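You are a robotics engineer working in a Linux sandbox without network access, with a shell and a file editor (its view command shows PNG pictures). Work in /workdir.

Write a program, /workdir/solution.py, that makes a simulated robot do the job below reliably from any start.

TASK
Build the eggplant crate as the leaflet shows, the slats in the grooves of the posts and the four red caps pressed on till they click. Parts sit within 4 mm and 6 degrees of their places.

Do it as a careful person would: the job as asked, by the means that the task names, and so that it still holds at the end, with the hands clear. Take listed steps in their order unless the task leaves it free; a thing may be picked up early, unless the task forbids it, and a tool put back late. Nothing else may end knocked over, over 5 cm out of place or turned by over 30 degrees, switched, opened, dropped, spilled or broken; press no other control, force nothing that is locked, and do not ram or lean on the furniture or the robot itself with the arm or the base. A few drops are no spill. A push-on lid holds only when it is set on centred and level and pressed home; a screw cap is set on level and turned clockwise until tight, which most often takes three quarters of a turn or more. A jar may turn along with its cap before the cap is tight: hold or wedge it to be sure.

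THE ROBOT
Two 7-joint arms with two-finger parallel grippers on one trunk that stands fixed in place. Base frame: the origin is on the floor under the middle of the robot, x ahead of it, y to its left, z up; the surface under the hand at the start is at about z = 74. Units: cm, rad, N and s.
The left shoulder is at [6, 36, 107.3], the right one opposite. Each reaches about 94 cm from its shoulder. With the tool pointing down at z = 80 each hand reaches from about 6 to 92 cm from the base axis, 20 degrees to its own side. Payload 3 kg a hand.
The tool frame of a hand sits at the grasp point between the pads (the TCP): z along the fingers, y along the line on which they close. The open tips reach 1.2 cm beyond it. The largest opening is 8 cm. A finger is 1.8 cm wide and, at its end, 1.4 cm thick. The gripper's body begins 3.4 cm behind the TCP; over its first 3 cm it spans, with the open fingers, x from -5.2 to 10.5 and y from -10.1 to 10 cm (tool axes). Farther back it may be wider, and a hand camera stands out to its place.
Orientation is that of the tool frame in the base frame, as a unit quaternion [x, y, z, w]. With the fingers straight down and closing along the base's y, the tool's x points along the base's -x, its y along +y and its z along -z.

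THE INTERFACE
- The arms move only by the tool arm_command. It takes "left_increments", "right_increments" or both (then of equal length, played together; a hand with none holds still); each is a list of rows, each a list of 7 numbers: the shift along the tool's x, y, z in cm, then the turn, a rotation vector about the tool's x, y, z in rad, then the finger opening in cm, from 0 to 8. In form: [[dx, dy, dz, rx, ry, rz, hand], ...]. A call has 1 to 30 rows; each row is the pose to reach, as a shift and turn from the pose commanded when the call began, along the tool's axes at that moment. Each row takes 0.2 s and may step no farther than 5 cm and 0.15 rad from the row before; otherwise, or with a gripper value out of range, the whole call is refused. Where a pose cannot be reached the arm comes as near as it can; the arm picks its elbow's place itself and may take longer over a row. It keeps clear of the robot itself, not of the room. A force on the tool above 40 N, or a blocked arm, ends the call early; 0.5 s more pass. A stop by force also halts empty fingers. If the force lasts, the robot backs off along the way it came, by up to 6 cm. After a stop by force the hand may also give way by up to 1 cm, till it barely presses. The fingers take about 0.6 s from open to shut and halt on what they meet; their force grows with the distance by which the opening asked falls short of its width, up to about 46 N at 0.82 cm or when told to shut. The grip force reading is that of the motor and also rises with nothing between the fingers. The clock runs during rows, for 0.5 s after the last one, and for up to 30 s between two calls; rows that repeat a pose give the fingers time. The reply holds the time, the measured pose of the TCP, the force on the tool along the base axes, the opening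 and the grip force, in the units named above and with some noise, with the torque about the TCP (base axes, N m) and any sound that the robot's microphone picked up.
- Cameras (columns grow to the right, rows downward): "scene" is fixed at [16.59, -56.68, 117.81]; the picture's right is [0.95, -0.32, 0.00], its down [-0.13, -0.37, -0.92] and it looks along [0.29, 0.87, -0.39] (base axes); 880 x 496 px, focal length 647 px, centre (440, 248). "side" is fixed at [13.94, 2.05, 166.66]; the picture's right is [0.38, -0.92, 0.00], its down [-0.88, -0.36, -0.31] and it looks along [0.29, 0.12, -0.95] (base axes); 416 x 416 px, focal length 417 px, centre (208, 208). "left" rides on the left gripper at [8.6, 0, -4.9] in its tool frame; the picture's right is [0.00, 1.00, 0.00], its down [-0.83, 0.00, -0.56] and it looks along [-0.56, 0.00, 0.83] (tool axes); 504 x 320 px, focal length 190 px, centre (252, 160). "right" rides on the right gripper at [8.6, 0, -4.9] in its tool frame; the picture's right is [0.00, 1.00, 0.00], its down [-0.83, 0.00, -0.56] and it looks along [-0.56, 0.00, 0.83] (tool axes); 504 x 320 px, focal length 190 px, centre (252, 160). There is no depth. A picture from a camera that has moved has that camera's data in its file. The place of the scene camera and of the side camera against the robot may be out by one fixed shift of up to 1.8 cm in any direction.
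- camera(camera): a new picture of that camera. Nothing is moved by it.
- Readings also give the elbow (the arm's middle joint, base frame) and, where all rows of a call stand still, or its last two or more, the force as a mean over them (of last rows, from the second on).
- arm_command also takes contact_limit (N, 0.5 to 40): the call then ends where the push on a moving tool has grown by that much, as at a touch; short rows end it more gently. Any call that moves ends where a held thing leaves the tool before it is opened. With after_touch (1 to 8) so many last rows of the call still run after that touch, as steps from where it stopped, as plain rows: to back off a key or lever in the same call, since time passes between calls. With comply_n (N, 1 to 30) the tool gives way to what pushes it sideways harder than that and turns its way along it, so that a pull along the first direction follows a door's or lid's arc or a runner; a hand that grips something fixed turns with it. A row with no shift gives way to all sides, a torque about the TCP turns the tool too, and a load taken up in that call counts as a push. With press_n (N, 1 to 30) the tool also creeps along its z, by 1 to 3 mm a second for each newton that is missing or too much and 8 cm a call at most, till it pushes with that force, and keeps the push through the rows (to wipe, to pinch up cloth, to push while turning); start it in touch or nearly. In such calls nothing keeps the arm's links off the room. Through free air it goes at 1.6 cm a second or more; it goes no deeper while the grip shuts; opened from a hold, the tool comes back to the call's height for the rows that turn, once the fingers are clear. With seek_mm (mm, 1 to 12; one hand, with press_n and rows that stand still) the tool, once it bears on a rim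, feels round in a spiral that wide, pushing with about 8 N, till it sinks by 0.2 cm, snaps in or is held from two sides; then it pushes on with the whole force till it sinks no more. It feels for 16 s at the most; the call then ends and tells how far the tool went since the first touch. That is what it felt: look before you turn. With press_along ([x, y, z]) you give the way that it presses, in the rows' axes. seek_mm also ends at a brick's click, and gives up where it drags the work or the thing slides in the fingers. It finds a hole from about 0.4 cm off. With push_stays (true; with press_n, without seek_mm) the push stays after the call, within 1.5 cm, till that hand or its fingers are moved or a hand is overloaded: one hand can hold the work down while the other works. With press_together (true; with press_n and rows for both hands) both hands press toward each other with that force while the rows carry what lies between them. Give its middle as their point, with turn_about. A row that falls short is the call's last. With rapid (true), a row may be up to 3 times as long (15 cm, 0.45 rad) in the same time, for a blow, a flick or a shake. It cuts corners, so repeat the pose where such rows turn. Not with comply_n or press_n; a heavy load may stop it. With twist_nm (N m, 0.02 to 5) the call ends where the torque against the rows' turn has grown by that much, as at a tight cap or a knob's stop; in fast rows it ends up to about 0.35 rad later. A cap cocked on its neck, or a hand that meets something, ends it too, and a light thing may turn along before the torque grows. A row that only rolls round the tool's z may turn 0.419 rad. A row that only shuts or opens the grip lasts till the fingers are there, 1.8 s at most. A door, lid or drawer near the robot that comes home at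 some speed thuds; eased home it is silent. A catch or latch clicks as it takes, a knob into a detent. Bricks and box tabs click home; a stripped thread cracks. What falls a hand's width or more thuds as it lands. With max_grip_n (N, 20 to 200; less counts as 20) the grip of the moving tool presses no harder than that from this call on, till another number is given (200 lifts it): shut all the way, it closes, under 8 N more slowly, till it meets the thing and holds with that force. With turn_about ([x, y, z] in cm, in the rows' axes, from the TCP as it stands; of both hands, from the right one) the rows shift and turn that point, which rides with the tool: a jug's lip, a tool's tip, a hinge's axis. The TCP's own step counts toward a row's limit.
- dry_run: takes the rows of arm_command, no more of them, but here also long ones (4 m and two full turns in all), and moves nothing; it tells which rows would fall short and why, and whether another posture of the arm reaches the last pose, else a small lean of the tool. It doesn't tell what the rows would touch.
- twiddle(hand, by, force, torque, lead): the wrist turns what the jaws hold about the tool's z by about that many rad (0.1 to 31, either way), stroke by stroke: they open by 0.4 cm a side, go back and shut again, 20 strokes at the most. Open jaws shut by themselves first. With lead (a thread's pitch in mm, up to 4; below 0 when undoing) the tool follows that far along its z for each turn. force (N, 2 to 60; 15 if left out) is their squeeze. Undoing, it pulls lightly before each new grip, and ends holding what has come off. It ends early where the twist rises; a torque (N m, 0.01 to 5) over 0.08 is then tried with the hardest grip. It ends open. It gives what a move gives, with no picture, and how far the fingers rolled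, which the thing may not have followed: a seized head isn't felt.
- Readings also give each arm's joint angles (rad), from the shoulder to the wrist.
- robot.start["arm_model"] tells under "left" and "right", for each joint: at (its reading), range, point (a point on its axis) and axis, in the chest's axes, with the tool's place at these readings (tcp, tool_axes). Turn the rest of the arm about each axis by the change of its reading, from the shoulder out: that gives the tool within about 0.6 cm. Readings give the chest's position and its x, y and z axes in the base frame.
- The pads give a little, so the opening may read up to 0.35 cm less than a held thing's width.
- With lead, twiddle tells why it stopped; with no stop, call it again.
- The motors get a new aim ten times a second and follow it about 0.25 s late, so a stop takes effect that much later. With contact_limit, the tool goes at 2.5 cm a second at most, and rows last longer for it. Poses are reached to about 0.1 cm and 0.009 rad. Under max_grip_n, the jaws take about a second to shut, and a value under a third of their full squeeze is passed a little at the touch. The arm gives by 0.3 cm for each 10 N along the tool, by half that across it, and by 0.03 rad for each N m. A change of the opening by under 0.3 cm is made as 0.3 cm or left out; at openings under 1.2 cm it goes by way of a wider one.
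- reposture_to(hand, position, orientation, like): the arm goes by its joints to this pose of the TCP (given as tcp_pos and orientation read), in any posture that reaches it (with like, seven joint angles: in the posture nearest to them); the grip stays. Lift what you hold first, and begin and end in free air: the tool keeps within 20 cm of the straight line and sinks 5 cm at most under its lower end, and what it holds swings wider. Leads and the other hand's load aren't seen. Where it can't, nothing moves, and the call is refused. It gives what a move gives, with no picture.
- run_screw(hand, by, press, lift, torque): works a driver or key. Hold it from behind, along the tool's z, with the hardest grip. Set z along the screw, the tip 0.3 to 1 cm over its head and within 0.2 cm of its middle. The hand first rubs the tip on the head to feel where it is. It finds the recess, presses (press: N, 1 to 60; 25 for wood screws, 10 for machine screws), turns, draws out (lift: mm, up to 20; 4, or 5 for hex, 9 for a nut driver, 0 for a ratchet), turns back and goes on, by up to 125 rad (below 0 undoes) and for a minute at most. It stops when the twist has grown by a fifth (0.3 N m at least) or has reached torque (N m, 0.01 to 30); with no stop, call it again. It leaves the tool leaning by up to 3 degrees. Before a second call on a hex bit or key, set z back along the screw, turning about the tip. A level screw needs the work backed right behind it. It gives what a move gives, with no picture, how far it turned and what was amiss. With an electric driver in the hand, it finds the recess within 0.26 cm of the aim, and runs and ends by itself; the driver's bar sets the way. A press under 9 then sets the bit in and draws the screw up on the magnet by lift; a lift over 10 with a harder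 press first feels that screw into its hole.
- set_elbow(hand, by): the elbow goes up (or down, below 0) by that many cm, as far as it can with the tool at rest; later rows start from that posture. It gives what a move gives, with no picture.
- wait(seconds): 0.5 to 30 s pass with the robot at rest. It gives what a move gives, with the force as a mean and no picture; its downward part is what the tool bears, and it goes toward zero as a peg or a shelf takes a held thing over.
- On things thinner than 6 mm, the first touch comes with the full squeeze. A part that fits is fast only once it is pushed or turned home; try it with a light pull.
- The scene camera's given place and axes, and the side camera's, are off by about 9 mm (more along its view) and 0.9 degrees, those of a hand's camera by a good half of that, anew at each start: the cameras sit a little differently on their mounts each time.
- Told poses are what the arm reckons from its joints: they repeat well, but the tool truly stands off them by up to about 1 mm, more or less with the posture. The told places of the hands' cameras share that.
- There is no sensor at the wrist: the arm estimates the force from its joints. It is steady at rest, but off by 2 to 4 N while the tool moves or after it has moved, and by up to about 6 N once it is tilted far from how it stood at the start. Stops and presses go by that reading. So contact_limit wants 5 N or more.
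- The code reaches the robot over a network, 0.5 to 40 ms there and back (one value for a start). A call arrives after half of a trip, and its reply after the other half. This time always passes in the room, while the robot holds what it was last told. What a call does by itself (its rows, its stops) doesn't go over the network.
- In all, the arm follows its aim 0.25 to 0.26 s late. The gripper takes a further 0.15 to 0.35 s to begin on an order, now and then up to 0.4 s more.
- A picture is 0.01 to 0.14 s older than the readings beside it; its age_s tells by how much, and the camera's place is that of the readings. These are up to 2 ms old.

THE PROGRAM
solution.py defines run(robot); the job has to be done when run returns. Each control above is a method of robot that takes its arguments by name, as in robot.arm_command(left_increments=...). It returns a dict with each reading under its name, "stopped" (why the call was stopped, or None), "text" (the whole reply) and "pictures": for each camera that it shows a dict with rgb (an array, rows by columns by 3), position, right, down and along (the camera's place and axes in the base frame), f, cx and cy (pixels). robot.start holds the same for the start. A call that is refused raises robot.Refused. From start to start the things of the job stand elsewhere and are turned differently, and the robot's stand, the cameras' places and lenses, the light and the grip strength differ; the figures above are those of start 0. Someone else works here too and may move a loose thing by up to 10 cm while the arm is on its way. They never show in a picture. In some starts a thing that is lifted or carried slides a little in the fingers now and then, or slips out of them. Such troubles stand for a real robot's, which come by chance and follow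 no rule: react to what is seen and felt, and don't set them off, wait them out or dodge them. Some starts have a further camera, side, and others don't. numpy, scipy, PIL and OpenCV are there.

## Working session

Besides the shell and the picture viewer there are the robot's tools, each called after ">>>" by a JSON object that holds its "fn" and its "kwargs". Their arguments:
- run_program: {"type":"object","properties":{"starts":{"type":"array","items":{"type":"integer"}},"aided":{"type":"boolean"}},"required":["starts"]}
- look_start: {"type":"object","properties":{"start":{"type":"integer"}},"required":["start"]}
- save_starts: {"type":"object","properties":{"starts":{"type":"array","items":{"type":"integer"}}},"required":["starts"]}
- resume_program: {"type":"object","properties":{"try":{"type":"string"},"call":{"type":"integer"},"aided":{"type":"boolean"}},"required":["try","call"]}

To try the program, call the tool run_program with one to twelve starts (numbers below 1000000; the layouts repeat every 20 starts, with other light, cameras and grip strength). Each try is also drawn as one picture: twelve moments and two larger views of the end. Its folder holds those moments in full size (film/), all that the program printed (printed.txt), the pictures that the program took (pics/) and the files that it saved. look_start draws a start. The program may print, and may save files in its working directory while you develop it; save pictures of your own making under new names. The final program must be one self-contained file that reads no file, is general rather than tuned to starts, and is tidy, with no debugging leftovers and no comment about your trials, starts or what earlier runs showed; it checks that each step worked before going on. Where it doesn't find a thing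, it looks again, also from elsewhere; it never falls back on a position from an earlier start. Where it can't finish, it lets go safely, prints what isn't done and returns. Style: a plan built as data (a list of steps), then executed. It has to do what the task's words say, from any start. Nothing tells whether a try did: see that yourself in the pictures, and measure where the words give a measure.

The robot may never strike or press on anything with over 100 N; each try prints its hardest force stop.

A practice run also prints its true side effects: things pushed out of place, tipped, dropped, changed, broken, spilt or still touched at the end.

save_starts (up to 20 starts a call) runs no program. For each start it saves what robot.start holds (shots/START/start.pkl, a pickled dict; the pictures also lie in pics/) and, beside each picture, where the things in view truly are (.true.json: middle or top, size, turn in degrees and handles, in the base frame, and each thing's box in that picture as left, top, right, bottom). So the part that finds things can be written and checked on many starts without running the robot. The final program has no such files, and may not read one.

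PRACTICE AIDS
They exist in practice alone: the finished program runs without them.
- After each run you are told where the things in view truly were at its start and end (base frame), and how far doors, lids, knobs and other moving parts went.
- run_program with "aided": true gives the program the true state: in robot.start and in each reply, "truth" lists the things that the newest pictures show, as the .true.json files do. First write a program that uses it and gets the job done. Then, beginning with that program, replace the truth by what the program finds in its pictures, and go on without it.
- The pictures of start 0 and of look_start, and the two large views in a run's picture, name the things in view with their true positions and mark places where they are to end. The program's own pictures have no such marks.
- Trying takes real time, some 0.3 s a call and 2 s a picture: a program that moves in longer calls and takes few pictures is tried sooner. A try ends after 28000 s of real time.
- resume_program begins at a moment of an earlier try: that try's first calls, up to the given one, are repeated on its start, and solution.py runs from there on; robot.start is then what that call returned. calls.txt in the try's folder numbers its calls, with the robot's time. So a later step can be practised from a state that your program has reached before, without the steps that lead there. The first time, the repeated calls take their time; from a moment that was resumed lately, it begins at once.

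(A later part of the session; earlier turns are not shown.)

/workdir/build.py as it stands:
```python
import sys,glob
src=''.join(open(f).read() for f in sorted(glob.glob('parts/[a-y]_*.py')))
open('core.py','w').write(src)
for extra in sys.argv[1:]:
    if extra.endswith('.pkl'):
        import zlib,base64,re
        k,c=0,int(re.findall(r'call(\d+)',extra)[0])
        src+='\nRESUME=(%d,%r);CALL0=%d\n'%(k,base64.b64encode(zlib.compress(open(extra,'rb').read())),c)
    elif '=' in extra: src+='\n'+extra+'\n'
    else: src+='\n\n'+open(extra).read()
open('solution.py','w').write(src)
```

```bash
cd /workdir && sed -n 440,860p parts/g_job.py
```

```text
                if part.kind == 'post':
                    again = seat.pose @ tool_pose(0, 0, 8.0, 0, -45)
                    seat.cost += min(tightness(relief, apply(raised(again, 0.6), hand_skin(3.7))) + strain(self.left, again), 12)
                seats.append(seat)
        return seats

    def ways_round(self, start, goal):
        """Two short ways (lists of x, y) from pose to pose that lead round the crate's front rather than over or behind it."""
        floor, ways = self.fixtures['floor'].pose, []
        behind = 0, 4 * np.sign(apply(inv(floor), self.fixtures['leaflet'].middle)[1])
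        corners = [apply(floor, (a * 15, b * 12, 0)) for a, b in CORNERS]
        for stops in itertools.chain(*(itertools.permutations(corners, count) for count in range(3))):
            ends = apply(inv(floor), [start[:3, 3], *stops, goal[:3, 3]])[:, :2]
            legs = [np.linspace(a, b, 30)[:, None] - behind for a, b in zip(ends, ends[1:])]
            over = [(abs(leg) < np.add(CORNER, [(-1, 3), (2, 6)])).all(2).sum(1).mean() for leg in legs]
            ways.append((np.linalg.norm(np.diff(ends, axis=0), axis=1) @ (1 + 2 * np.array(over)), [stop[:2] for stop in stops]))
        return [stops for _, stops in sorted(ways, key=lambda way: way[0])[:2]]

    # ---- taking and setting parts

    def grasp(self, thing, grip):
        """Looks at the thing from just over it and shuts the fingers on it. Gives its pose in the tool frame."""
        arm = self.left
        self.right.retrace()
        self.misses.append(thing.pose @ grip.approach)
        arm.travel(raised(thing.pose @ grip.approach, 5), self.relief(), grip.opening, onward=5)
        views, before = [arm.look()], thing.pose
        if thing.kind in RACKS:
            self.track(views, thing)
        elif thing in self.base:
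            self.track(views, self.base[thing])
            self.refine(views, thing)
        elif self.astray(thing):
            self.best_of(views, [thing], [before], STILL)
        else:
            self.best_of(views, [thing], [before], ON_TABLE, (4, 4, 3, 2), 12)
        if support(views, [thing], self.things())[0] < 0.48:
            thing.pose = before
            raise Trouble(f'the {thing.kind} is not where it was')
        goal = arm.true_to(thing.pose @ grip.approach)
        above, lowest = raised(goal, 3), raised(goal, -0.5 * grip.shallow)
        if not arm.move(line(arm.aim, above, 1.0) + [above] + line(above, lowest, 0.5), contact_limit=8):
            if not grip.shallow or arm.pose[2, 3] > goal[2, 3] + 0.15:
                raise Trouble(f'the fingers met something beside the {thing.kind}')
            arm.go(raised(arm.aim, 0.06))
        error = untwist(inv(arm.pose) @ thing.pose @ grip.approach)
        arm.grip(0)
        if arm.width < 0.45 or (grip.firm and abs(arm.width - grip.width) > 0.35):
            arm.grip(grip.opening)
            raise Trouble(f'the fingers missed the {thing.kind}')
        self.misses.pop()
        return twist(error * (1, 0, 1, 0, 1, 0)) @ inv(grip.tool)

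    def take(self, part, grip):
        """Lifts a part, and sets it down again if it is jammed so that the crate or a rack comes along."""
        arm, spot = self.left, apply(part.pose @ grip.tool, [(0, 0, 0)]) * (1, 1, 0) + (0, 0, TABLE + 0.3)
        under = [rack for rack in self.homes if self.astray(part) and depth_in([rack], spot)[0] > 0]
        under += [self.fixtures['floor']] * int(self.in_crate(part))
        arm.hold = self.grasp(part, grip)
        arm.load, self.firm, self.unsure = part, grip.firm, self.unsure or self.astray(part)
        self.note_loose(part)
        if self.right.load:
            self.right.load = None
            self.right.grip(2.6)
            self.right.go(VICE @ shift(z=-12), 2.0)
            self.right.trail = [PARKED]
            self.right.retrace()
        start = arm.aim
        arm.go(raised(start, 2.5), 0.6)
        if not all(self.stands_flat(fixture) for fixture in under):
            arm.go(start, 0.3, contact_limit=8)
            self.misses.append(start)
            self.let_go()
            raise Trouble(f'the {part.kind} is jammed')

    def let_go(self):
        """Opens the left hand and draws it up, at first along the faces of its fingers."""
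        arm = self.left
        arm.load = None
        arm.grip(min(round(arm.width, 1) + 1.2, 8))
        clear = shift(*3 * unit(UP - arm.aim[2, 1] * arm.aim[:3, 1])) @ arm.aim
        arm.move(line(arm.aim, clear, 1.5) + line(clear, raised(clear, 3), 1.5))

    def line_up(self, seat, twirl):
        """Brings the load over its seat and measures both, once more if it has turned in the fingers. Gives the tool's goal."""
        arm, base = self.left, self.fixtures[seat.base or 'floor']
        for _ in range(3):
            hold = arm.hold
            over = raised(self.seat_pose(seat) @ twirl @ inv(hold), seat.entry + HOVER)
            ways = self.ways_round(arm.aim, over) if seat.kind != 'post' else ()
            arm.travel(over, self.relief(), ways=ways, onward=seat.entry + HOVER - seat.may_fall)
            self.watch()
            own = arm.look()
            if seat.base:
                self.track([own], base)
            side = self.side_view(base) if seat.base else self.right.look()
            if seat.posts:
                fit([own, side], [Group([self.seated[name]], IN_SOCKET) for name in seat.posts], self.things(), (2, 2))
            self.measure_load(own, side, self.firm)
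            if apart(hold, arm.hold)[1] < 6:
                return self.seat_pose(seat) @ twirl @ inv(arm.hold)
            self.right.retrace()
        raise Trouble(f'the {seat.kind} does not stay put in the fingers')

    def lower_into(self, seat, twirl):
        """Lowers the load into its seat. False if it stuck on the way, and has been lifted off again."""
        arm, put = self.left, self.line_up(seat, twirl)
        relief, opening = self.relief(), round(arm.width + 1.2, 1)
        height = seat.release(relief, put, opening)[1]
        if seat in SEATS and relief.rise(apply(raised(put, height), hand_skin(opening)), 0.125) > 0.15:
            raise Trouble(f'the hand has no room to set the {seat.kind} in')
        way = max(seat.ways_in(self.seat_pose(seat), put), key=lambda way: (arm.ease(way[0]), arm.gap_to_other(way[:1], 0)))
        way = [raised(T, max(put[2, 3] + height - T[2, 3], 0)) for T in way]
        arm.go(arm.true_to(way[0]), 0.5)
        *way, goal = (arm.true_to(T) for T in [*way, raised(put, height)])
        poses = line(arm.aim, way[0]) + [T for a, b in zip(way, way[1:]) for T in line(a, b, 0.15)] + line(way[-1], goal, 0.5)
        arm.move(poses, contact_limit=9)

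        def stuck():
            return seat.base and not arm.clicked and arm.pose[2, 3] - goal[2, 3] > (0.55 if seat.kind == 'cap' else 0.4)

        if stuck() and seat.kind in ('post', 'cap'):
            arm.move([arm.aim], press_n=12, seek_mm=3, press_along=arm.downward)
        if not stuck():
            return True
        arm.go(raised(way[0], 4), 0.5)
        self.measure_load(arm.look(), self.side_view(self.fixtures[seat.base]), self.firm)
        self.right.retrace()
        return False

    def press_home(self):
        """Presses the held cap down, harder by steps, till it clicks."""
        arm = self.left
        if not arm.clicked:
            arm.move([arm.aim] * 10, press_n=30, press_along=arm.downward)
        if not arm.clicked:
            arm.go(raised(arm.aim, -0.6), 0.04, contact_limit=6)
        if not arm.clicked:
            arm.go(raised(arm.aim, -0.6), 0.2)
        return arm.clicked

    def set_in(self, seat, twirl):
        """Puts the load in the seat, and checks that it stays there. A post that was set in from the side is looked at from above."""
        arm, part = self.left, self.left.load
        if not any(self.lower_into(seat, twirl) for _ in range(3)):
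            raise Trouble(f'the {seat.kind} does not go in')
        if seat.kind == 'cap' and seat.base and not self.press_home():
            raise Trouble('the cap did not click')
        self.let_go()
        part.pose = self.seat_pose(seat) @ twirl
        if not seat.base or (part.kind == 'post' and lean_of(arm.pose) < 155):
            self.unsure = True
            return
        views = [arm.look()]
        if part.kind != 'cap':
            self.track(views, self.fixtures[seat.base])
            views.append(self.side_view(self.fixtures[seat.base]))
            if self.best_of(views, [part], [self.seat_pose(seat) @ twirl], FREE) < 0.6 or (seat in SEATS and not self.sits_in(part, seat)):
                raise Trouble(f'the {seat.kind} does not sit right')
        self.note_seated(views, part, seat)

    def hand_over(self, seat, twirl):
        """Gives the load to the right hand, which turns it on edge."""
        left, right, part = self.left, self.right, self.left.load
        right.retrace()
        left.travel(seat.pose @ twirl @ inv(left.hold), self.relief(), ways=self.ways_round(left.aim, seat.pose))
        right.go(seat.tool @ shift(z=-12))
        self.measure_load(left.look(), right.look(), self.firm)
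        left.go(left.true_to(seat.pose @ twirl @ inv(left.hold)), 1.0)
        right.go(seat.tool @ shift(z=-4), 2.0, opening=2.6)
        if not right.go(right.true_to(seat.tool), 0.5, contact_limit=8):
            raise Trouble(f'the right hand met the {part.kind}')
        right.grip(0)
        if abs(right.width - 0.7) > 0.3:
            right.grip(2.6)
            raise Trouble(f'the right hand missed the {part.kind}')
        right.load, right.hold = part, inv(seat.tool) @ seat.pose @ twirl
        self.let_go()
        right.go(VICE)

    def bring(self, choice):
        """Carries out a choice. False if there is none."""
        if not choice.part:
            return False
        if not self.left.load:
            self.take(choice.part, choice.grip)
        try:
            (self.hand_over if isinstance(choice.seat, Vice) else self.set_in)(choice.seat, choice.twirl)
        finally:
            if self.left.load:
                self.misses.append(self.seat_pose(choice.seat) @ choice.twirl @ choice.grip.tool)
        return True

    # ---- making room

    def slide(self, thing, goals):
        """Slides a rack over the table, or the divider along its slot, to the first of the goals for which the hand has room."""
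        arm, moved = self.left, self.with_riders(thing) if thing.kind in RACKS else [thing]
        here, there = self.relief(*[thing][thing.kind in RACKS:]), self.relief(*moved)

        def cost(grip, pose, relief):
            return tightness(relief, apply(pose @ grip.tool, hand_skin(grip.opening))) + strain(arm, pose @ grip.tool, 10)

        grips = [(grip.cost + cost(grip, thing.pose, here) + self.failed_before(thing.pose @ grip.tool), grip) for grip in GRIPS[thing.kind]]
        grips = [(first, grip) for first, grip in grips if first < np.inf]
        for goal in goals if grips else ():
            total, grip = min(((first + cost(grip, goal, there), grip) for first, grip in grips), key=lambda option: option[0])
            if total < np.inf:
                step = inv(thing.pose) @ goal
                hold = self.grasp(thing, grip)
                arm.go(arm.true_to(thing.pose @ step @ inv(hold)), 0.4, contact_limit=15)
                Group(moved, RIGID).move_to(arm.pose @ hold)
                self.unsure |= moved != self.with_contents(thing)
                self.let_go()
                self.track([arm.look()], self.base.get(thing, thing))
                return True
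        return False

    def shift_divider(self, parts, seat, limit):
        """Slides the divider half out of its slot, for it stands in the hand's way to the short slats."""
        rack = self.fixtures['short rack']
        for divider in [part for part in self.with_contents(rack) if part.kind == 'divider' and seat.kind == 'short slat']:
            start, relief, options = divider.pose, self.relief(rack, divider), []
            for x in (-4.6, 4.6):
                divider.pose = start @ shift(*(inv(start) @ rack.pose @ (x, 0, 0, 1))[:1])
                if relief.rise(apply(divider.pose, divider.shape.points), 0.5) < 0:
                    costs = [self.choose([part], [seat]).cost for part in parts]
                    options += [(np.minimum(costs, 20).sum(), divider.pose)] * int(min(costs) < limit - 1)
            divider.pose = start
            return self.slide(divider, [goal for _, goal in sorted(options, key=lambda option: option[0])])
        return False

    def rack_goals(self, rack, *without):
        """The poses to which a rack can slide, the nearest first."""
        relief, foot, options = self.relief(*self.with_riders(rack), *without), rack.shape.points + 0.2 * UP, []
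        for x, y, yaw in itertools.product(range(-6, 7, 2), range(-7, 8), (0, -10, 10, -20, 20)):
            way = [shift(k * x, k * y) @ rack.pose @ turn('z', k * yaw) for k in (0.5, 1)]
            if all(relief.rise(points, 0.5) < 0 < relief.wall_gap(points) - 0.5 and self.on_table(points) for points in (apply(T, foot) for T in way)):
                options.append((np.hypot(x, y) + 0.12 * abs(yaw), way[-1]))
        return [goal for _, goal in sorted(options, key=lambda option: option[0])]

    def pull_away(self, part):
        """Slides a slat rack away from a part that lies near it or, if the part lies on it, from what bars the way there."""
        outline = cKDTree(apply(part.pose, part.shape.points)[:, :2])
        for rack in self.homes:
            def gap(pose):
                return min(outline.query(apply(pose, rack.shape.points)[:, :2])[0].min(), 7)
            if part in self.with_riders(rack):
                return self.shift_rack(rack, {part: loose_grips(part, Relief(self.with_riders(rack), self.wall))[:30]})
            goals = [goal for goal in self.rack_goals(rack, part) if gap(goal) > gap(rack.pose) + 2] if gap(rack.pose) < 5 else []
            if self.slide(rack, sorted(goals, key=lambda goal: -gap(goal))):
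                self.unsure = True
                return True
        return False

    def shift_rack(self, rack, grips):
        """Slides the rack a little, to where the hand has room to take more of some parts on it. grips: those for each part."""
        relief = self.relief(*self.with_riders(rack))

        def within_reach(goal):
            def roomy(part, grip):
                tool = goal @ inv(rack.pose) @ part.pose @ grip.approach
                return tightness(relief, apply(tool, hand_skin(grip.opening))) == 0 and self.left.ease(tool) > 0.2
            return sum(any(roomy(part, grip) for grip in grips[part]) for part in grips)

        goals, now = self.rack_goals(rack), within_reach(rack.pose)
        counts = sorted({len(grips), now + 1}, reverse=True)
        return self.slide(rack, (goal for count in counts if count > now for goal in goals if within_reach(goal) >= count))

    def drag(self, part, margin, flat=True):
        """Drags a part under the fingertips, this far clear of other things, till there is room to take it: lying flat, or as it is."""
        arm, relief, alone, after = self.left, self.relief(part), Relief([part], self.wall), lying(part) if flat else part
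        points, hand, yaw = apply(part.pose, part.shape.points), hand_skin(0), heading(part)
        grips = loose_grips(after, Relief([after], self.wall))
        takes = [grip for grip in grips if grip.firm][:40:3] if flat else grips[:300:5]

        @lru_cache(maxsize=None)
        def clear(x, y):
            there = points + (x, y, 0)
            return self.on_table(there) and relief.rise(there, margin if np.hypot(x, y) > 3 else 0) < 0.25

        @lru_cache(maxsize=None)
        def roomy(x, y):
            there = shift(x, y) @ after.pose
            return (not flat or relief.rise(apply(there, part.shape.points), 0.5) < 0.1) and any(
                arm.ease(there @ grip.approach) > 0.6 and tightness(relief, apply(there @ grip.approach, hand_skin(grip.opening + 1))) == 0
                for grip in takes)

        for touch in touches(part, alone) if shortest_way(yaw, clear, roomy) else ():
            def passable(x, y):
                return clear(x, y) and strain(arm, shift(x, y) @ touch, 6) + tightness(relief, apply(shift(x, y) @ touch, hand)) < np.inf
            free = strain(arm, touch, 7, 14) + tightness(relief, apply(touch, hand)) < np.inf
            way = free and shortest_way(yaw, passable, roomy)
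            if way:
                arm.travel(raised(touch, 3), self.relief(), 0, onward=3)
                if not arm.go(raised(touch, -1.5), 0.4, contact_limit=7):
                    arm.move([T @ arm.aim for T in way], press_n=10, press_along=arm.downward)
                    part.pose = shift(*(arm.pose - touch)[:2, 3]) @ part.pose
                self.unsure = True
                return True
        return False

    def unbuild(self, stray):
        """Takes one of the parts of the crate that bar the hand's way to a stray part back to its rack."""
        def within_reach(without):
            return any(strain(self.left, stray.pose @ grip.approach, 7, 14) < np.inf for grip in loose_grips(stray, self.relief(*without)))

        capped = [('post', *name[1:]) for name in self.seated if name[0] == 'cap']
        slatted = [post for seat in SEATS if seat.name in self.seated for post in seat.posts]
        removable = [self.seated[seat.name] for seat in SEATS if seat.name in self.seated and not set(seat.posts) & set(capped)
                     and not (seat.name in slatted and capped)]
        if within_reach([]) or not within_reach(removable):
            return False
        for part in list(removable):
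            others = [other for other in removable if other is not part]
            removable = others if within_reach(others) else removable
        held = [seat for seat in SEATS if self.seated.get(seat.name) in removable][-1]
        part = self.seated[[held, *self.upon(held)][-1].name]
        return self.bring(self.choose([part], [seat for seat in self.spare_seats(part) if seat.base]))

    # ---- the steps

    def fetch(self, parts, seat):
        """Takes one of some awkwardly placed parts to the seat, back to its rack, or a step nearer to that."""
        def seats(part):
            barred = any(self.astray(other) and self.in_crate(other) for other in self.parts if other is not part)
            return [seat] * (part.kind == seat.kind and not barred) + self.spare_seats(part)

        return any(self.bring(self.choose([part], seats(part), any_grip=True)) for part in parts)

    def free(self, part):
        """Does one thing toward making room to take a stray part."""
        return self.drag(part, 0.5) or self.unbuild(part) or self.pull_away(part) or self.drag(part, 0) or self.drag(part, 0, flat=False)

    def advance(self, seat):
        """Does one thing toward filling the seat: first of all it sees to the stray parts. False if nothing can be done."""
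        strays = [part for part in self.parts if self.astray(part) and (part.kind != 'cap' or seat.kind == 'cap' or self.in_crate(part))]
        strays.sort(key=lambda part: (part.kind == 'post' and lean_of(part.pose) < 10, -part.middle[2]))
        if any(self.fetch([part], seat) or self.free(part) for part in strays):
            return True
        if any(self.in_crate(part) for part in strays):
            return False
        parts = [part for part in self.parts if part.kind == seat.kind and part not in self.seated.values() and not self.astray(part)]
        choice = self.choose(parts, [seat])
        if choice.cost > 7 and parts and seat.kind.endswith('slat'):
            easy = dict.fromkeys(parts, [grip for grip in GRIPS[seat.kind] if grip.cost < 0.6])
            if self.shift_divider(parts, seat, choice.cost) or self.shift_rack(self.base[parts[0]], easy):
                return True
        return self.bring(choice) or self.fetch(parts, seat) or any(self.free(part) for part in parts if part not in self.base)

    def fit_part(self, seat):
        """Fills the seat, and before it any earlier one that has been emptied again."""
        for _ in range(14):
            if self.unsure and not self.right.load:
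                self.take_stock()
            empty = [other for other in SEATS[:SEATS.index(seat) + 1] if other.name not in self.seated]
            if not empty:
                self.misses = []
                return
            if not self.advance(empty[0]):
                break
        self.misses = []
        raise Trouble(f'no {empty[0].kind} can be brought to its place')

    def restore_racks(self):
        for rack, home in self.homes.items():
            distance, angle = apart(rack.pose, home)
            if distance > 2.5 or angle > 15:
                goals = [(np.dot(apart(goal, home), (1, 0.2)), goal) for goal in self.rack_goals(rack)]
                self.slide(rack, [goal for off, goal in sorted(goals, key=lambda option: option[0]) if off < distance + 0.2 * angle - 1])

    def clear_hands(self):
        self.right.retrace()
        self.left.travel(tool_pose(42, 25, 106), self.relief(), 8)

    def recover(self):
        """After a mishap: puts down what the left hand still holds, and looks at everything again."""
        arm, part = self.left, self.left.load
        if part:
            arm.go(raised(arm.aim, 3), 1.0)
            self.right.retrace()
            grip = Grip(inv(arm.hold), np.eye(4), arm.width, arm.width + 1.2, 0, self.firm)
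            seats = [seat for seat in self.spare_seats(part) if not (self.firm and isinstance(seat, Vice))]
            if not self.bring(self.destination(part, grip, seats, self.relief())):
                raise Trouble(f'there is no place to put the {part.kind}')
        if self.surveyed:
            self.take_stock()

    def give_up(self):
        """Sets down what the hands hold where they are, and tells what isn't done."""
        for arm in (self.left, self.right):
            with suppress(Trouble):
                if arm.load:
                    arm.go(raised(arm.aim, TABLE - arm.aim[2, 3]), 0.5, contact_limit=7)
                    arm.load = None
                    arm.grip(min(arm.width + 1.2, 8))
                    arm.go(raised(arm.aim, 12), 1.5)
        with suppress(Trouble):
            self.clear_hands()
        print('Not done:', ', '.join(seat.kind for seat in SEATS if seat.name not in self.seated) or 'clearing the hands')


def run(robot):
    job, mishaps, most_seated = Job(robot), 0, 0
    while mishaps < MAX_MISHAPS:
        try:
            if mishaps:
                job.recover()
            for name, *arguments in PLAN:
                getattr(job, name)(*arguments)
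            return
        except (Trouble, robot.Refused) as trouble:
            print('Mishap:', trouble)
            mishaps = 1 if len(job.seated) > most_seated else mishaps + 1
            most_seated = max(most_seated, len(job.seated))
    job.give_up()
```

```bash
cd /workdir && python build.py 2>&1 | tail -3; wc -l solution.py; cat lg.py | head -40; python lg.py 033 136 160 260 200 2>&1 | head -120
```

```text
2283 solution.py
"""lg.py RUN START from to [width] [pattern]: log lines between two call numbers"""
import sys,glob,re
d=glob.glob('runs/%s_start%s'%tuple(sys.argv[1:3]))+glob.glob('runs/%s_start%s_*'%tuple(sys.argv[1:3]));a,b=map(int,sys.argv[3:5]);w=int(sys.argv[5]) if len(sys.argv)>5 else 170
k=0;c=0
for l in open(d[0]+'/log.txt').read().split('Traceback')[0].splitlines():
    m=re.search(r'#(\d+)',l);k=int(m.group(1)) if m else k
    if a<=k<=b and c<70 and (len(sys.argv)<7 or re.search(sys.argv[6],l)):
        l=re.sub(r' err \[[^]]*\]','',l.strip()).replace(', ',',');l=re.sub(r'; the commanded pose.*','',l)
        l=re.sub(r"\{'contact_limit': (\d+)\} stopped in row \d+ \(\w+ hand\): the force on the tool changed.*",r'STOP\1',l);l=re.sub(r"\{'contact_limit': (\d+)\}",r'',l)
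        print(l.replace("'",'')[:w]);c+=1
#160 r (41.93 -41.98 106.02|49.6 -10.1 0.3) w 7.99 F [0.24,-2.7,-2.25] ey -47
#164 swing right 4 [0.4,-0.7,-0.6] -> [0.9,-1.2,-1.0] ey -63
#166 r (37.24 7.44 101.64|30.1 -34.9 0.4) w 7.99 F [-0.93,-1.3,-1.73] ey -33
truth #167 LOAD d[-0.09,-0.08,-0.11] tilt 0/0.3
fit #167 floor 6 v1 (63.36 18.95 74.03|91.2 -0.0 0.1) d [-0.02 0.01 -0.00|0.0 -0.0 0.1] sup 0.87 2163
fit #168 floor 6 v1 (63.36 18.95 74.03|91.2 -0.0 0.1) d [-0.00 0.00 0.00|-0.0 -0.0 0.0] sup 0.85 990 lens [0.21 -0.16 0.09|0.0 -0.4 -0.6]
fit #168 post 1 v2 (57.36 9.32 75.83|1.1 0.0 0.0) d [0.01 -0.02 0.00|0.1 0.0 -0.3] sup 0.80 189
fit #168 post 1 v2 (56.95 28.29 75.84|-88.1 0.1 -0.1) d [0.00 -0.01 -0.00|0.0 0.0 0.4] sup 0.94 322
best long slat (57.17 18.95 87.75|91.4 -0.3 0.1) d [0.02 -0.00 0.04|-0.0 -0.1 0.1] 0.86
#169 l (57.16 18.75 89.79|-89.0 12.3 -0.1) w 0.7 F [0.32,-0.27,0.77] ey 32
#171 l (57.15 18.80 79.32|-89.0 15.1 0.1) w 0.7 F [-0.68,-1.48,1.25] ey 30 
#172 l (57.16 18.80 79.32|-89.0 15.1 0.1) w 1.9 F [-0.63,-1.52,1.37] ey 30
#173 l (57.08 18.77 85.27|-89.0 15.1 0.1) w 1.9 F [-0.51,0.35,-0.01] ey 31
fit #174 floor 6 v1 (63.36 18.96 74.01|91.1 -0.0 0.1) d [0.01 -0.00 -0.02|0.0 0.0 -0.1] sup 0.87 2520
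fit #175 floor 6 v1 (63.36 18.96 74.01|91.1 -0.0 0.1) d [-0.00 0.00 0.00|-0.0 -0.0 0.0] sup 0.81 725 lens [0.31 -0.18 0.09|0.0 -0.6 -0.4]
best long slat (57.20 18.86 75.85|91.0 0.0 -0.4) d [0.03 -0.05 0.03|-0.4 0.1 -0.1] 0.87
best long slat (57.17 18.82 75.82|91.0 0.0 0.1) d [0.00 -0.02 0.00|0.0 0.0 -0.1] 0.89
== fit_part (short slat,-1,0) #175 t 720
choose 1.7 (short slat,-1,0) w0.7   short slat (57.64 1.28 74.79|33.6 -0.2 -0.6) at [56,0,78,34,-3,4] put [62,9,79,1,0,5] open 1.9 1.0s
#176 r (41.98 -41.96 106.02|50.1 -10.1 0.1) w 7.99 F [-0.94,-1.06,-1.84] ey -63
#178 l (55.94 0.29 83.15|33.7 4.8 -0.5) w 1.9 F [-0.04,-0.61,0.87] ey 24
fit #179 short rack 6 v1 (61.37 -4.41 73.98|33.5 0.0 -0.0) d [-0.02 -0.03 -0.01|0.0 0.0 -0.1] sup 0.93 2025
best short slat (57.61 1.25 74.79|33.5 -0.3 -0.2) d [-0.02 0.02 0.00|0.3 -0.2 -0.1] 0.88
#180 l (55.80 0.10 78.13|33.3 4.6 -0.1) w 1.9 F [0.55,-0.09,-0.22] ey 22 
#181 l (55.90 0.11 78.21|33.4 4.5 -0.2) w 0.63 F [1.07,-0.35,1.32] ey 23
#182 l (55.88 0.11 80.64|33.3 4.6 -0.1) w 0.63 F [-0.1,-0.37,-0.2] ey 23
#184 l (61.46 9.46 91.03|1.6 5.2 0.3) w 0.63 F [-0.2,-1.26,0.0] ey 29
#186 r (60.68 -6.49 99.18|80.1 -34.9 0.1) w 7.99 F [-1.28,-2.79,-0.01] ey -54
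truth #187 LOAD d[0.09,-0.04,0.06] tilt 1/0.5
fit #187 floor 7 v1 (63.34 18.92 74.02|91.1 -0.0 0.1) d [-0.04 0.02 0.01|-0.0 -0.0 -0.0] sup 0.92 2515
fit #188 floor 7 v1 (63.34 18.92 74.02|91.1 -0.0 0.1) d [-0.00 0.00 -0.00|-0.0 -0.0 -0.0] sup 0.89 1038 lens [0.10 -0.19 -0.05|0.1 -0.4 -0.4]
fit #188 post 1 v2 (69.73 9.55 75.81|91.0 -0.0 0.1) d [-0.01 -0.00 0.00|-0.0 -0.0 0.6] sup 0.87 277
fit #188 post 1 v2 (57.31 9.31 75.83|1.0 0.1 0.0) d [-0.01 -0.00 -0.00|-0.0 0.0 0.0] sup 0.91 395
best short slat (63.47 9.55 87.58|1.1 0.7 0.2) d [-0.11 0.00 -0.07|-0.1 0.3 0.1] 0.89
#189 l (61.50 9.33 89.86|1.5 8.8 -0.2) w 0.63 F [-0.75,0.03,0.88] ey 28
#191 l (61.56 9.46 79.27|1.1 4.9 0.5) w 0.63 F [-0.98,-0.47,2.46] ey 27 STOP9
#192 l (61.56 9.46 79.27|1.1 5.0 0.5) w 1.83 F [-0.42,-1.01,0.89] ey 27
#193 l (61.50 9.40 85.28|1.1 5.0 0.5) w 1.83 F [-0.35,0.21,0.57] ey 28
fit #194 floor 7 v1 (63.36 18.97 74.01|91.1 0.0 0.0) d [0.05 -0.02 -0.01|-0.0 0.0 -0.0] sup 0.86 2670
fit #195 floor 7 v1 (63.36 18.97 74.01|91.1 0.0 0.0) d [0.00 -0.00 0.00|0.0 0.0 0.0] sup 0.92 725 lens [0.18 -0.31 -0.13|-0.1 -0.5 -0.4]
best short slat (63.63 9.56 75.80|1.0 -0.2 0.4) d [0.10 0.08 -0.01|0.4 -0.3 -0.1] 0.88
best short slat (63.53 9.51 75.81|-178.8 -0.0 0.0) d [-0.00 -0.03 0.00|0.0 0.0 0.1] 0.89
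== fit_part (short slat,1,0) #195 t 764
choose 4.9 (short slat,1,0) w0.7   short slat (59.49 -1.56 74.78|33.6 -0.1 0.1) at [58,-2,78,33,-7,1] put [61,28,79,1,0,5] open 2.2 1.1s
#196 r (42.01 -41.97 106.03|50.3 -9.9 -0.1) w 7.99 F [-0.13,-1.47,-0.83] ey -62
#198 l (57.67 -2.42 83.17|33.3 4.9 -4.9) w 2.23 F [0.12,-0.17,0.37] ey 23
fit #199 short rack 5 v1 (61.44 -4.55 73.96|33.4 0.0 -0.0) d [-0.02 -0.15 -0.02|0.0 0.0 -0.0] sup 0.72 1896
best short slat (59.55 -1.70 74.76|33.1 -0.1 0.2) d [-0.02 0.01 -0.00|0.1 -0.0 -0.6] 0.39
!! Trouble in fit_part the short slat is not where it was
== recover #199 t 770
== take_stock #199 t 770
#200 l (57.66 -2.45 89.17|33.3 4.9 -4.9) w 2.23 F [0.46,0.07,-0.22] ey 24
#202 l (54.61 -2.38 93.40|0.0 10.3 0.0) w 7.99 F [0.37,-0.2,-0.27] ey 25
#205 l (57.76 -2.43 93.71|65.1 20.0 0.3) w 7.99 F [0.14,-0.2,0.32] ey 26
#208 l (55.39 1.57 93.08|-60.1 4.8 -0.1) w 7.99 F [-0.13,-0.03,-0.14] ey 27
#211 l (59.25 0.24 93.40|-119.9 9.9 -0.1) w 7.99 F [-0.4,0.36,0.96] ey 27
#214 l (56.13 -2.46 93.57|180.0 25.1 0.0) w 7.99 F [-0.6,0.45,2.18] ey 28
#218 l (43.97 17.99 110.04|0.0 19.9 0.2) w 7.99 F [-0.58,-0.37,-0.58] ey 33
#221 l (60.01 18.02 109.98|-0.1 15.1 -0.3) w 7.99 F [0.94,-0.21,-0.11] ey 34
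best floor (63.36 18.97 74.01|91.1 0.1 0.1) d [0.01 0.00 -0.00|0.0 0.1 0.1] 0.86
best long rack (65.90 45.90 74.00|-163.5 -0.0 -0.0) d [0.00 -0.06 0.00|0.0 0.0 0.2] 0.90
best short rack (61.45 -4.49 73.97|33.4 0.0 0.0) d [0.04 0.05 0.01|0.0 0.0 -0.1] 0.79
best post rack (51.59 20.76 73.99|0.0 -0.1 0.0) d [0.04 -0.00 0.01|-0.0 0.0 -0.0] 0.93
best short slat (63.57 9.55 75.80|-179.0 -0.2 -0.1) d [-0.02 -0.03 -0.02|-0.2 -0.1 -0.3] 0.93
best long slat (57.19 18.84 75.80|91.0 0.1 -0.5) d [-0.00 -0.02 -0.01|-0.5 0.1 -0.1] 0.87
best long slat (69.70 19.17 75.77|91.0 -0.0 -1.3) d [0.03 -0.11 -0.03|-1.4 -0.1 0.1] 0.85
best long slat (65.45 47.48 74.84|-163.4 0.2 0.3) d [-0.06 0.01 0.04|0.2 0.3 -0.0] 0.95
best long slat (64.47 50.80 74.83|-163.5 0.1 -1.3) d [-0.05 -0.04 0.02|-1.3 0.2 -0.1] 0.96
best short slat (59.59 -1.68 74.87|33.3 0.0 -10.7) d [-0.03 -0.20 0.08|-10.9 0.1 -0.3] 0.95
best short slat (61.49 -4.55 74.88|33.3 -0.1 -11.5) d [-0.01 -0.10 0.11|-11.8 -0.1 -0.2] 0.94
```

```bash
cd /workdir && cat parts/b_kit.py; cat hooks.py
```

```text
# ------------------------------------------------------------------ the kit and the hand

TABLE = 74.0
TABLE_AREA = (20, -26), (95, 70)
TABLE_WARMTH = -0.26                    # the log of its red over its blue
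WORK_WIDTH = 73.0                       # from the wall to just past the tape line
DECK = 1.8                              # top of the crate's floor
CORNER = (9.5, 6.2)                     # the sockets, from the floor's middle
POST_HEIGHT, TENON, SLAT_HEIGHT, DIVIDER_HEIGHT, CAP_HEIGHT, CAP_DEPTH = 9.7, 1.5, 4.4, 8.2, 1.55, 0.8
LONG, SHORT = 17.8, 11.2
RACK_BED, RACK_PITCH = 0.8, 3.4


def floor_shape(socket=0.73):
    x, y = CORNER
    pieces = [box(-8.1, 8.1, -2.2, 2.2, 0, DECK)]
    for a in SIGNS:
        pieces += [box(a * 8.1, a * 10.9, socket - y, y - socket, 0, DECK), box(-8.1, 8.1, a * 3.0, a * 7.4, 0, DECK),
                   box(a * 0.5, a * 1.23, -4.95, 4.95, DECK, 3.2)]
        for b in SIGNS:
            beside = b * (y - socket), b * (y + socket), 0, DECK
            pieces += [box(a * 8.1, a * 10.9, b * (y + socket), b * 7.6, 0, DECK),
                       box(a * 8.1, a * (x - socket), *beside), box(a * (x + socket), a * 10.9, *beside)]
    return Shape(pieces)


def post_shape(groove=0.4, tenon=0.665, bevel=0.12):
    """Origin in the middle of the shoulder; the grooves face +x and +y."""
    def lip(x0, x1, y0, y1):
        return loft((0, x0, x1, y0, y1), (POST_HEIGHT - 0.28, x0, x1, y0, y1),
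                    (POST_HEIGHT, x0 + bevel, x1 - bevel, y0 + bevel, y1 - bevel))
    tip = tenon - bevel
    return Shape([box(-1.2, 0.5, -1.2, 0.5, 0, POST_HEIGHT),
                  lip(0.38, 1.2, -1.2, -groove), lip(-1.2, -groove, 0.38, 1.2), lip(groove, 1.2, groove, 1.2),
                  loft((0, -tenon, tenon, -tenon, tenon), (0.3 - TENON, -tenon, tenon, -tenon, tenon), (-TENON, -tip, tip, -tip, tip))])


def board(x0, x1, height, bevel=0.08):
    whole, slim = (x0, x1, -0.35, 0.35), (x0 + bevel, x1 - bevel, bevel - 0.35, 0.35 - bevel)
    return loft((0, *slim), (0.3, *whole), (height - 0.3, *whole), (height, *slim))


def slat_shape(length):
    """Origin in the middle of the foot, x along the slat."""
    end = length / 2
    return Shape([box(1.6 - end, end - 1.6, -0.35, 0.35, 0.5, SLAT_HEIGHT - 0.5),
                  board(-end, 1.6 - end, SLAT_HEIGHT), board(end - 1.6, end, SLAT_HEIGHT)])


def cap_shape(outer=1.53, inner=1.25):
    """Origin in the middle of the socket's rim."""
    walls = [box(a * inner, a * outer, -outer, outer, 0, CAP_DEPTH) for a in SIGNS]
    walls += [box(-inner, inner, a * inner, a * outer, 0, CAP_DEPTH) for a in SIGNS]
    return Shape([box(-outer, outer, -outer, outer, CAP_DEPTH, CAP_HEIGHT), *walls], 0.15)


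def rack_slots(count):
    return [RACK_PITCH * ((count - 1) / 2 - k) for k in range(count)]


def rack_shape(length, count):
    end, side = length / 2, RACK_PITCH * count / 2 - 0.1
    cuts = [side] + [y + d for y in rack_slots(count) for d in (0.5, -0.5)] + [-side]
    return Shape([box(-end - 0.35, end + 0.35, -side, side, 0, 0.62)] +
                 [box(a * (end - 1.3), a * (end - 0.3), y0, y1, 0.62, 2.07) for a in SIGNS for y0, y1 in zip(cuts[::2], cuts[1::2])])


SHAPES = {
    'floor': floor_shape(),
    'post': post_shape(),
    'long slat': slat_shape(LONG),
    'short slat': slat_shape(SHORT),
    'divider': Shape([board(-5.67, 5.67, DIVIDER_HEIGHT, 0.06)]),
    'cap': cap_shape(),
    'post rack': Shape([box(-2.3, 2.3, -10.8, 10.8, 0, 1.95), box(-8.05, -2.3, -10.8, 10.8, 0, 0.4)]),
    'long rack': rack_shape(LONG, 4),
    'short rack': rack_shape(SHORT, 5),
    'leaflet': Shape([apply(shift(z=0.55) @ turn('y', 29.6), box(0, 0.15, -20.9, 20.9, 0, 30.3))], 0.5),
}

# The parts: how many there are, and what they look like.
KIT = {'long slat': (4, 'wood'), 'post': (4, 'wood'), 'short slat': (4, 'wood'), 'divider': (1, 'green'), 'cap': (4, 'red')}
QUARTERS = (0, 90, 180, 270)


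def turns_of(kind, yaws, flips=(0,)):
    """Turns of a part about its middle."""
    middle = shift(*SHAPES[kind].middle)
    return [middle @ turn('z', yaw) @ turn('x', flip) @ inv(middle) for flip in flips for yaw in yaws]


# The turns that leave a part the same, and those that leave it nearly the same to look at.
ALIKE = {'post': [np.eye(4)], 'cap': turns_of('cap', QUARTERS),
         **{kind: turns_of(kind, (0, 180), (0, 180)) for kind in ('long slat', 'short slat', 'divider')}}
MISTAKABLE = {'post': [shift(z=z) @ T for z in (0, -1.5, 1.5) for T in turns_of('post', QUARTERS, (0, 180))],
              'cap': turns_of('cap', (0, 90), QUARTERS),
              **{kind: [shift(x, 0, z) for x in (0, -1.5, 1.5) for z in (0, -0.5, 0.5)] for kind in ('long slat', 'short slat', 'divider')}}

# What each rack holds when it is full, and where.
RACKS = {
    'long rack': [('long slat', shift(0, y, RACK_BED)) for y in rack_slots(4)],
    'short rack': [(kind, shift(0, y, RACK_BED)) for kind, y in zip(['short slat'] * 4 + ['divider'], rack_slots(5))],
    'post rack': [('post', shift(0, y, 1.95)) for y in (8.1, 2.7, -2.7, -8.1)],
}

# The hand camera on its mount, in the tool frame.
MOUNT = frame(np.array([(0, 1, 0), (-0.8268, 0, -0.5625), (-0.5625, 0, 0.8268)]).T, (8.6, 0, -4.9))

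HAND_BODY = [
    loft((-3.4, -1.7, 1.7, -9.4, 9.4), (-4.5, -2.0, 2.0, -10.3, 10.1), (-9.0, -3.2, 3.2, -10.3, 10.2), (-12.5, -3.2, 3.2, -9.5, 10.2)),
    box(-5.25, -2.0, -1.7, 1.7, -8.2, -4.5),                                            # box on its back
    np.array([(x, y, z) for x, z in ((9.25, -4.8), (11.1, -7.2), (9.2, -8.6), (7.4, -6.1)) for y in (-1.25, 1.25)]),    # camera
    np.array([(x, y, z) for x, z in ((2.5, -9.0), (8.0, -6.7), (8.4, -7.7), (2.9, -10.0)) for y in (-0.5, 0.5)]),       # its stalk
    box(-6.0, 5.0, -9.3, 5.0, -16.0, -10.7), box(-6.0, 6.0, -6.0, 6.0, -27.0, -16.0),   # wrist
]


def finger_pieces(opening):
    half = opening / 2
    return [piece * (1, side, 1) for side in SIGNS for piece in (
        box(-0.9, 0.9, half, half + 1.4, -0.7, 1.2),
        loft((-0.6, -0.95, 0.95, half + 0.5, half + 1.45), (-2.3, -1.05, 1.05, half + 0.3, half + 2.55),
             (-3.5, -1.05, 1.05, half + 0.3, half + 2.55)))]


@lru_cache(maxsize=None)
def finger_shape(opening):
    return Shape(finger_pieces(opening), 1.0)


def pad_shape():
    """The dark pads of the open fingers as the hand's camera sees them, without their rounded inner edges."""
    shape = Shape([loft((-0.55, -0.9, 0.9, 4 * side, 4.87 * side), (0.96, -0.9, 0.9, 4 * side, 4.96 * side)) for side in SIGNS], 0.15)
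    shape.step = shape.step * (abs(shape.points[:, 1]) > 4.25)
    return shape


@lru_cache(maxsize=None)
def hand_shape(opening):
    return Shape(HAND_BODY + finger_pieces(opening), 3.0)
# ---- development hooks
import pickle, time, traceback, io, zlib
LOG=open('log.txt','w')
def say(*a):
    print(*a,file=LOG,flush=True)
def P(T): 
    import warnings
    with warnings.catch_warnings():
        warnings.simplefilter('ignore');a=Rotation.from_matrix(T[:3,:3]).as_euler('ZYX',degrees=True)
    return '(%.2f %.2f %.2f|%.1f %.1f %.1f)'%(*T[:3,3],*a)
def D(T):
    d=untwist(T);return '[%.2f %.2f %.2f|%.1f %.1f %.1f]'%(*d[:3],*np.degrees(d[3:]))
class Recorder:
    def __init__(s,robot): s.robot=robot;s.start=robot.start;s.tape=[];s.Refused=getattr(robot,'Refused',Exception)
    def __getattr__(s,name):
        def call(**kw):
            drop=name=='arm_command' and ARMED[0] is not None and 'left_increments' in kw
            if drop:
                rows=kw['left_increments'];k=min(ARMED[0],len(rows)-3);ARMED[0]=None;rows=[list(x) for x in rows[:k+3]]
                for x in rows[k:]: x[6]=JOB[0].left.width+0.45
                kw=dict(kw,left_increments=rows)
            r=getattr(s.robot,name)(**kw)
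            if drop: r=dict(r,text=r['text']+'\nINJECTED: the held thing left the tool',left_grip_width=r['left_grip_width'])
            s.tape.append((name,kw,r));return r
        return call
REC=[None];ARMED=[None];DROPS=dict(p={},most=0,salt=0);RNG=[None]
_follow=Arm.follow
def follow(self,poses,opening):
    if self.load and self.side=='left' and DROPS['most']>0 and len(poses)>10 and not JOB[0].__dict__.get('tidying') and RNG[0].random()<DROPS['p'].get(self.load.kind,0):
        DROPS['most']-=1;ARMED[0]=1+int(RNG[0].exponential(3.5)) if RNG[0].random()<0.85 else int(RNG[0].random()*len(poses));say('NOTE drop',self.load.kind,'row',ARMED[0],'of',len(poses))
    return _follow(self,poses,opening)
Arm.follow=follow
_move=Arm.move
def move(self,poses,opening=None,**kw):
    ok=_move(self,poses,opening,**kw);r=self.reply;s=self.side
    extra=[l for l in r['text'].split('\n') if not l.startswith(('left_','right_','chest','clock','left joints','right joints','hardest','stops so','truth'))]
    say('  #%d %s'%(len(REC[0].tape),s[0]),P(frame(self.pose[:3,:3]@DOWN,self.pose[:3,3])),'err',np.round(self.pose[:3,3]-poses[-1][:3,3],2).tolist(),'w',self.width,'F',r.get(s+'_mean force',r[s+'_ft_force']),'ey %.0f'%r[s+'_elbow'][1],kw or '',' | '.join(extra)[:400])
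    return ok
Arm.move=move
_swing=Arm.swing
def swing(self,tool,postures):
    j=self.joints
    try: _swing(self,tool,postures)
    finally: say('  #%d swing'%len(REC[0].tape),self.side,len(postures),j[:3].round(1).tolist(),'->',self.joints[:3].round(1).tolist(),'ey %.0f'%self.elbow[1],'NOTE leant'*('leant' in self.reply['text']))
Arm.swing=swing
_fit=fit
def fit(views,groups,scenery,reaches=(4,3,2,2),lens=None,far=0):
    _fit(views,groups,scenery,reaches,lens,far)
    if QUIET[0]: return
    for g in groups:
        say('     fit #%d'%len(REC[0].tape),g.things[0].kind,len(g.things),'v%d'%len(views),P(g.things[0].pose),'d',D(inv(g.origin)@g.pivot),'sup %.2f %.0f'%support(views,g.things,scenery),'lens '+D(lens.error) if lens else '')
QUIET=[False]
_best=Job.best_of
def best_of(self,views,thing,poses,*a,**k):
    QUIET[0]=True;r=_best(self,views,thing,poses,*a,**k);QUIET[0]=False
    say('     best',thing[0].kind,P(thing[0].pose),'d',D(inv(poses[0])@thing[0].pose),'%.2f'%r);return r
Job.best_of=best_of
_choose=Job.choose
def choose(self,parts,seats,any_grip=False):
    t=time.time();r=_choose(self,parts,seats,any_grip);self.tidying=any_grip
    if r[1] is None: say('   NOTE choose: none' if any_grip else '   choose: none',[(p.kind,P(p.pose)) for p in parts if any_grip]);return r
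    g=r[2];say('   NOTE'*any_grip+'   choose %.1f'%r[0],r.seat.name,'w%.1f'%g.width,'rough'*int(not g.firm),'shallow'*int(g.shallow),r[1].kind,P(r[1].pose),'at',np.round(coordinates(r[1].pose@g.approach),0).astype(int).tolist(),'put',np.round(coordinates(self.seat_pose(r.seat)@r.twirl@g.tool),0).astype(int).tolist(),'open',g.opening,'%.1fs'%(time.time()-t));return r
Job.choose=choose
def wrap_step(name):
    f=getattr(Job,name)
    def g(self,*a,**k):
        if name=='survey' and self.surveyed or name=='fit_part' and a[0].name in self.seated: return
        say('==',name,*[getattr(x,'name',getattr(x,'kind','')) for x in a],'#%d'%len(REC[0].tape),'t %.0f'%(time.time()-T0));JOB[0]=self
        n=[i for i,s in enumerate(PLAN0) if s[0]==name and s==(name,*a)]
        if n and n[0] not in STEP: STEP.append(n[0]);dump_state(self,('/tmp/' if type(REC[0].robot).__name__=='Fake' else '')+'state_%02d_call%d.pkl'%(n[0],len(REC[0].tape)+CALL0))
        try:
            r=f(self,*a,**k)
            if name=='take_stock':
                dump_state(self,'stock_call%d.pkl'%(len(REC[0].tape)+CALL0));say('   NOTE stock: missing',self.missing(),'astray',[(p.kind,p.middle.round(1).tolist(),round(lean_of(p.pose))) for p in self.parts if self.astray(p)])
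            return r
        except Trouble as e: say('!! Trouble in',name,e);raise
    setattr(Job,name,g)
STEP=[];CALL0=0;RESUME=None
class PK(pickle.Pickler):
    def persistent_id(s,o):
        if isinstance(o,type) and o.__name__ in ('Thing','Arm','Lens','Chain','Job','Seat','Group','Vice'): return ('c',o.__name__)
        if isinstance(o,Shape): return ('s',[k for k in SHAPES if SHAPES[k] is o][0])
        if isinstance(o,Recorder): return ('r',0)
        if isinstance(o,View): return ('n',0)
class UP_(pickle.Unpickler):
    def persistent_load(s,p): return globals()[p[1]] if p[0]=='c' else SHAPES[p[1]] if p[0]=='s' else REC[0] if p[0]=='r' else None
def dump_state(job,name):
    with open(name,'wb') as f: PK(f).dump(job)
def load_state(name):
    with open(name,'rb') as f: return UP_(f).load()
NAMES={'floor':'crate floor','post':'corner post','cap':'corner cap'}
_look=Arm.look
def look(self):
    v=_look(self);r=REC[0].tape[-1][2];j=JOB[0];tr=r.get('truth') if isinstance(r,dict) else None
    if j:
        T=j.things();SNAPS[len(REC[0].tape)]=dict(side=self.side,lens=self.lens.error.copy(),width=self.width,hold=j.left.hold.copy(),load=T.index(j.left.load) if j.left.load else None,other=(self.other.pose,self.other.width),things=[(t.kind,t.pose.copy()) for t in T],wall=j.wall)
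    if tr and j and any(t.kind=='cap' for t in j.parts):
        out=[]
        for t in (tr['things'] if isinstance(tr,dict) else tr):
            c=[x for x in j.things() if NAMES.get(x.kind,x.kind)==t['name']]
            if not c: continue
            x=min(c,key=lambda x:np.linalg.norm(x.middle-t['centre']));d=np.array(t['centre'])-x.middle
            if x is j.left.load and self is j.left: out.append('LOAD d%s tilt %s/%.1f'%(np.round(d@v.tool[:3,:3],2).tolist(),t['tilt'],lean_of(x.pose)))
            elif np.linalg.norm(d)>0.45 and x not in (j.left.load,j.right.load) and all(np.linalg.norm(np.subtract(t['centre'],o))>0.5 for o in TOLD): TOLD.append(t['centre']);out.append('OFF %s %s d%s tilt %s'%(t['name'],t['centre'],d.round(1).tolist(),t['tilt']))
        if out: say('     truth #%d'%len(REC[0].tape),'; '.join(out))
    return v
Arm.look=look
SNAPS={};TOLD=[];PLAN0=list(PLAN);NEW={};JOB=[None];T0=time.time()
for n in {s[0] for s in PLAN}|{'take_stock','drag','unbuild','shift_rack','pull_away','shift_divider','slide','recover','hand_over'}: wrap_step(n)
_run=run
def run(robot):
    REC[0]=rec=Recorder(robot);RNG[0]=np.random.default_rng((int(np.sum(robot.start['pictures']['left']['rgb'][::7,::7])) if (robot.start.get('pictures') or {}).get('left') else 0)+DROPS['salt'])
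    if RESUME:
        import base64
        job=UP_(io.BytesIO(zlib.decompress(base64.b64decode(RESUME[1])))).load()
        job.left.chain.wall=job.right.chain.wall=job.wall;Lens.cast=0.0
        for a in (job.left,job.right): a.came_from=a.__dict__.get('came_from',a.pose)
        job.homes=job.homes or {job.fixtures[k]:job.fixtures[k].pose for k in('long rack','short rack')}
        def init(self,robot):
            self.__dict__.update({**dict(unsure=False,edge=44,asides=itertools.cycle((0,-1,1)),surveyed=True,level=TABLE),**job.__dict__})
        Job.__init__=init
    try: _run(rec)
    except Exception as e:
        say(traceback.format_exc());print('FAILED',repr(e)[:200])
    finally:
        if type(robot).__name__!='Fake':
            def lean(r): return {**r,'pictures':{c:{k:v for k,v in p.items() if k!='rgb'} for c,p in r['pictures'].items()}} if isinstance(r,dict) and r.get('pictures') else r
            with open('tape.pkl','wb') as f: pickle.dump((lean(robot.start),[(n,k,lean(r)) for n,k,r in rec.tape]),f)
            with open('snaps.pkl','wb') as f: pickle.dump(SNAPS,f)
        print('time %.0f'%(time.time()-T0))
```

```bash
cd /workdir && python lg.py 033 136 221 2000 220 'NOTE|Trouble|^==|choose|thud' 2>&1 | head -70
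```

```text
NOTE stock: missing [] astray [(short slat,[59.4,-1.3,77.0],169),(short slat,[61.3,-4.2,77.0],169)]
== fit_part (short slat,1,0) #253 t 915
NOTE   choose 13.8 right hand w0.7  shallow short slat (61.03 -3.83 79.17|33.3 0.1 169.0) at [65,-2,80,-139,0,0] put [46,11,101,-90,1,-30] open 2.9 5.0s
!! Trouble in fit_part the short slat is jammed
== recover #263 t 940
== take_stock #263 t 940
NOTE stock: missing [] astray [(short slat,[59.1,-2.9,77.0],169),(divider,[65.7,-10.4,78.8],0)]
== fit_part (short slat,1,0) #333 t 1199
NOTE   choose 3.4 rack w0.7   divider (65.75 -10.39 74.73|-138.2 -0.1 0.3) at [64,-12,82,-138,7,-7] put [65,-11,82,-138,7,-8] open 2.0 1.4s
== take_stock #352 t 1234
NOTE stock: missing [] astray [(short slat,[59.2,-3.1,77.0],169)]
NOTE choose: none [(short slat,(59.48 -3.38 79.13|-138.0 -0.0 168.7))]
== drag short slat  #394 t 1280
== unbuild short slat #394 t 1281
== pull_away short slat #394 t 1284
== slide long rack  #394 t 1284
== shift_rack short rack  #394 t 1286
== slide short rack  #394 t 1286
== drag short slat  #394 t 1287
== drag short slat  #394 t 1287
== take_stock #398 t 1297
NOTE stock: missing [] astray [(short slat,[57.2,-4.8,77.0],169)]
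NOTE choose: none [(short slat,(57.50 -5.12 79.16|-134.8 0.1 169.1))]
== drag short slat  #436 t 1348
== unbuild short slat #436 t 1348
== pull_away short slat #436 t 1354
== slide long rack  #436 t 1354
== shift_rack short rack  #436 t 1358
== slide short rack  #436 t 1358
== drag short slat  #436 t 1359
== drag short slat  #436 t 1360
== take_stock #444 t 1379
NOTE stock: missing [] astray [(short slat,[55.3,-6.7,77.0],169)]
NOTE choose: none [(short slat,(55.67 -7.01 79.13|-131.0 -0.1 168.7))]
== drag short slat  #482 t 1462
== unbuild short slat #482 t 1463
== pull_away short slat #482 t 1466
== slide long rack  #482 t 1466
== shift_rack short rack  #482 t 1468
== slide short rack  #482 t 1468
== drag short slat  #482 t 1469
== drag short slat  #482 t 1469
choose: none []
== shift_divider  (short slat,1,0)  #482 t 1473
choose 12.5 (short slat,1,0) w0.7   short slat (60.58 -10.64 74.76|49.1 0.0 -0.4) at [62,-9,78,49,-15,13] put [65,29,79,1,-1,20] open 1.9 0.9s
choose: none []
choose 12.9 (short slat,1,0) w0.7   short slat (60.58 -10.64 74.76|49.1 0.0 -0.4) at [59,-12,78,-131,15,-13] put [65,29,79,1,-1,20] open 1.9 0.6s
choose: none []
== slide divider  #482 t 1475
NOTE choose: none [(short slat,(55.67 -7.01 79.13|-131.0 -0.1 168.7))]
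== drag short slat  #491 t 1505
== unbuild short slat #491 t 1506
== pull_away short slat #491 t 1512
== slide long rack  #491 t 1512
== shift_rack short rack  #491 t 1514
== slide short rack  #491 t 1515
== drag short slat  #491 t 1515
== drag short slat  #491 t 1515
== take_stock #495 t 1526
NOTE stock: missing [] astray [(short slat,[58.1,-3.6,77.0],169)]
NOTE choose: none [(short slat,(58.42 -3.89 79.14|-135.9 -0.1 169.2))]
== drag short slat  #533 t 1615
== unbuild short slat #533 t 1615
== pull_away short slat #533 t 1618
== slide long rack  #533 t 1618
== shift_rack short rack  #533 t 1619
== slide short rack  #533 t 1619
== drag short slat  #533 t 1620
== drag short slat  #533 t 1620
== take_stock #537 t 1632
```

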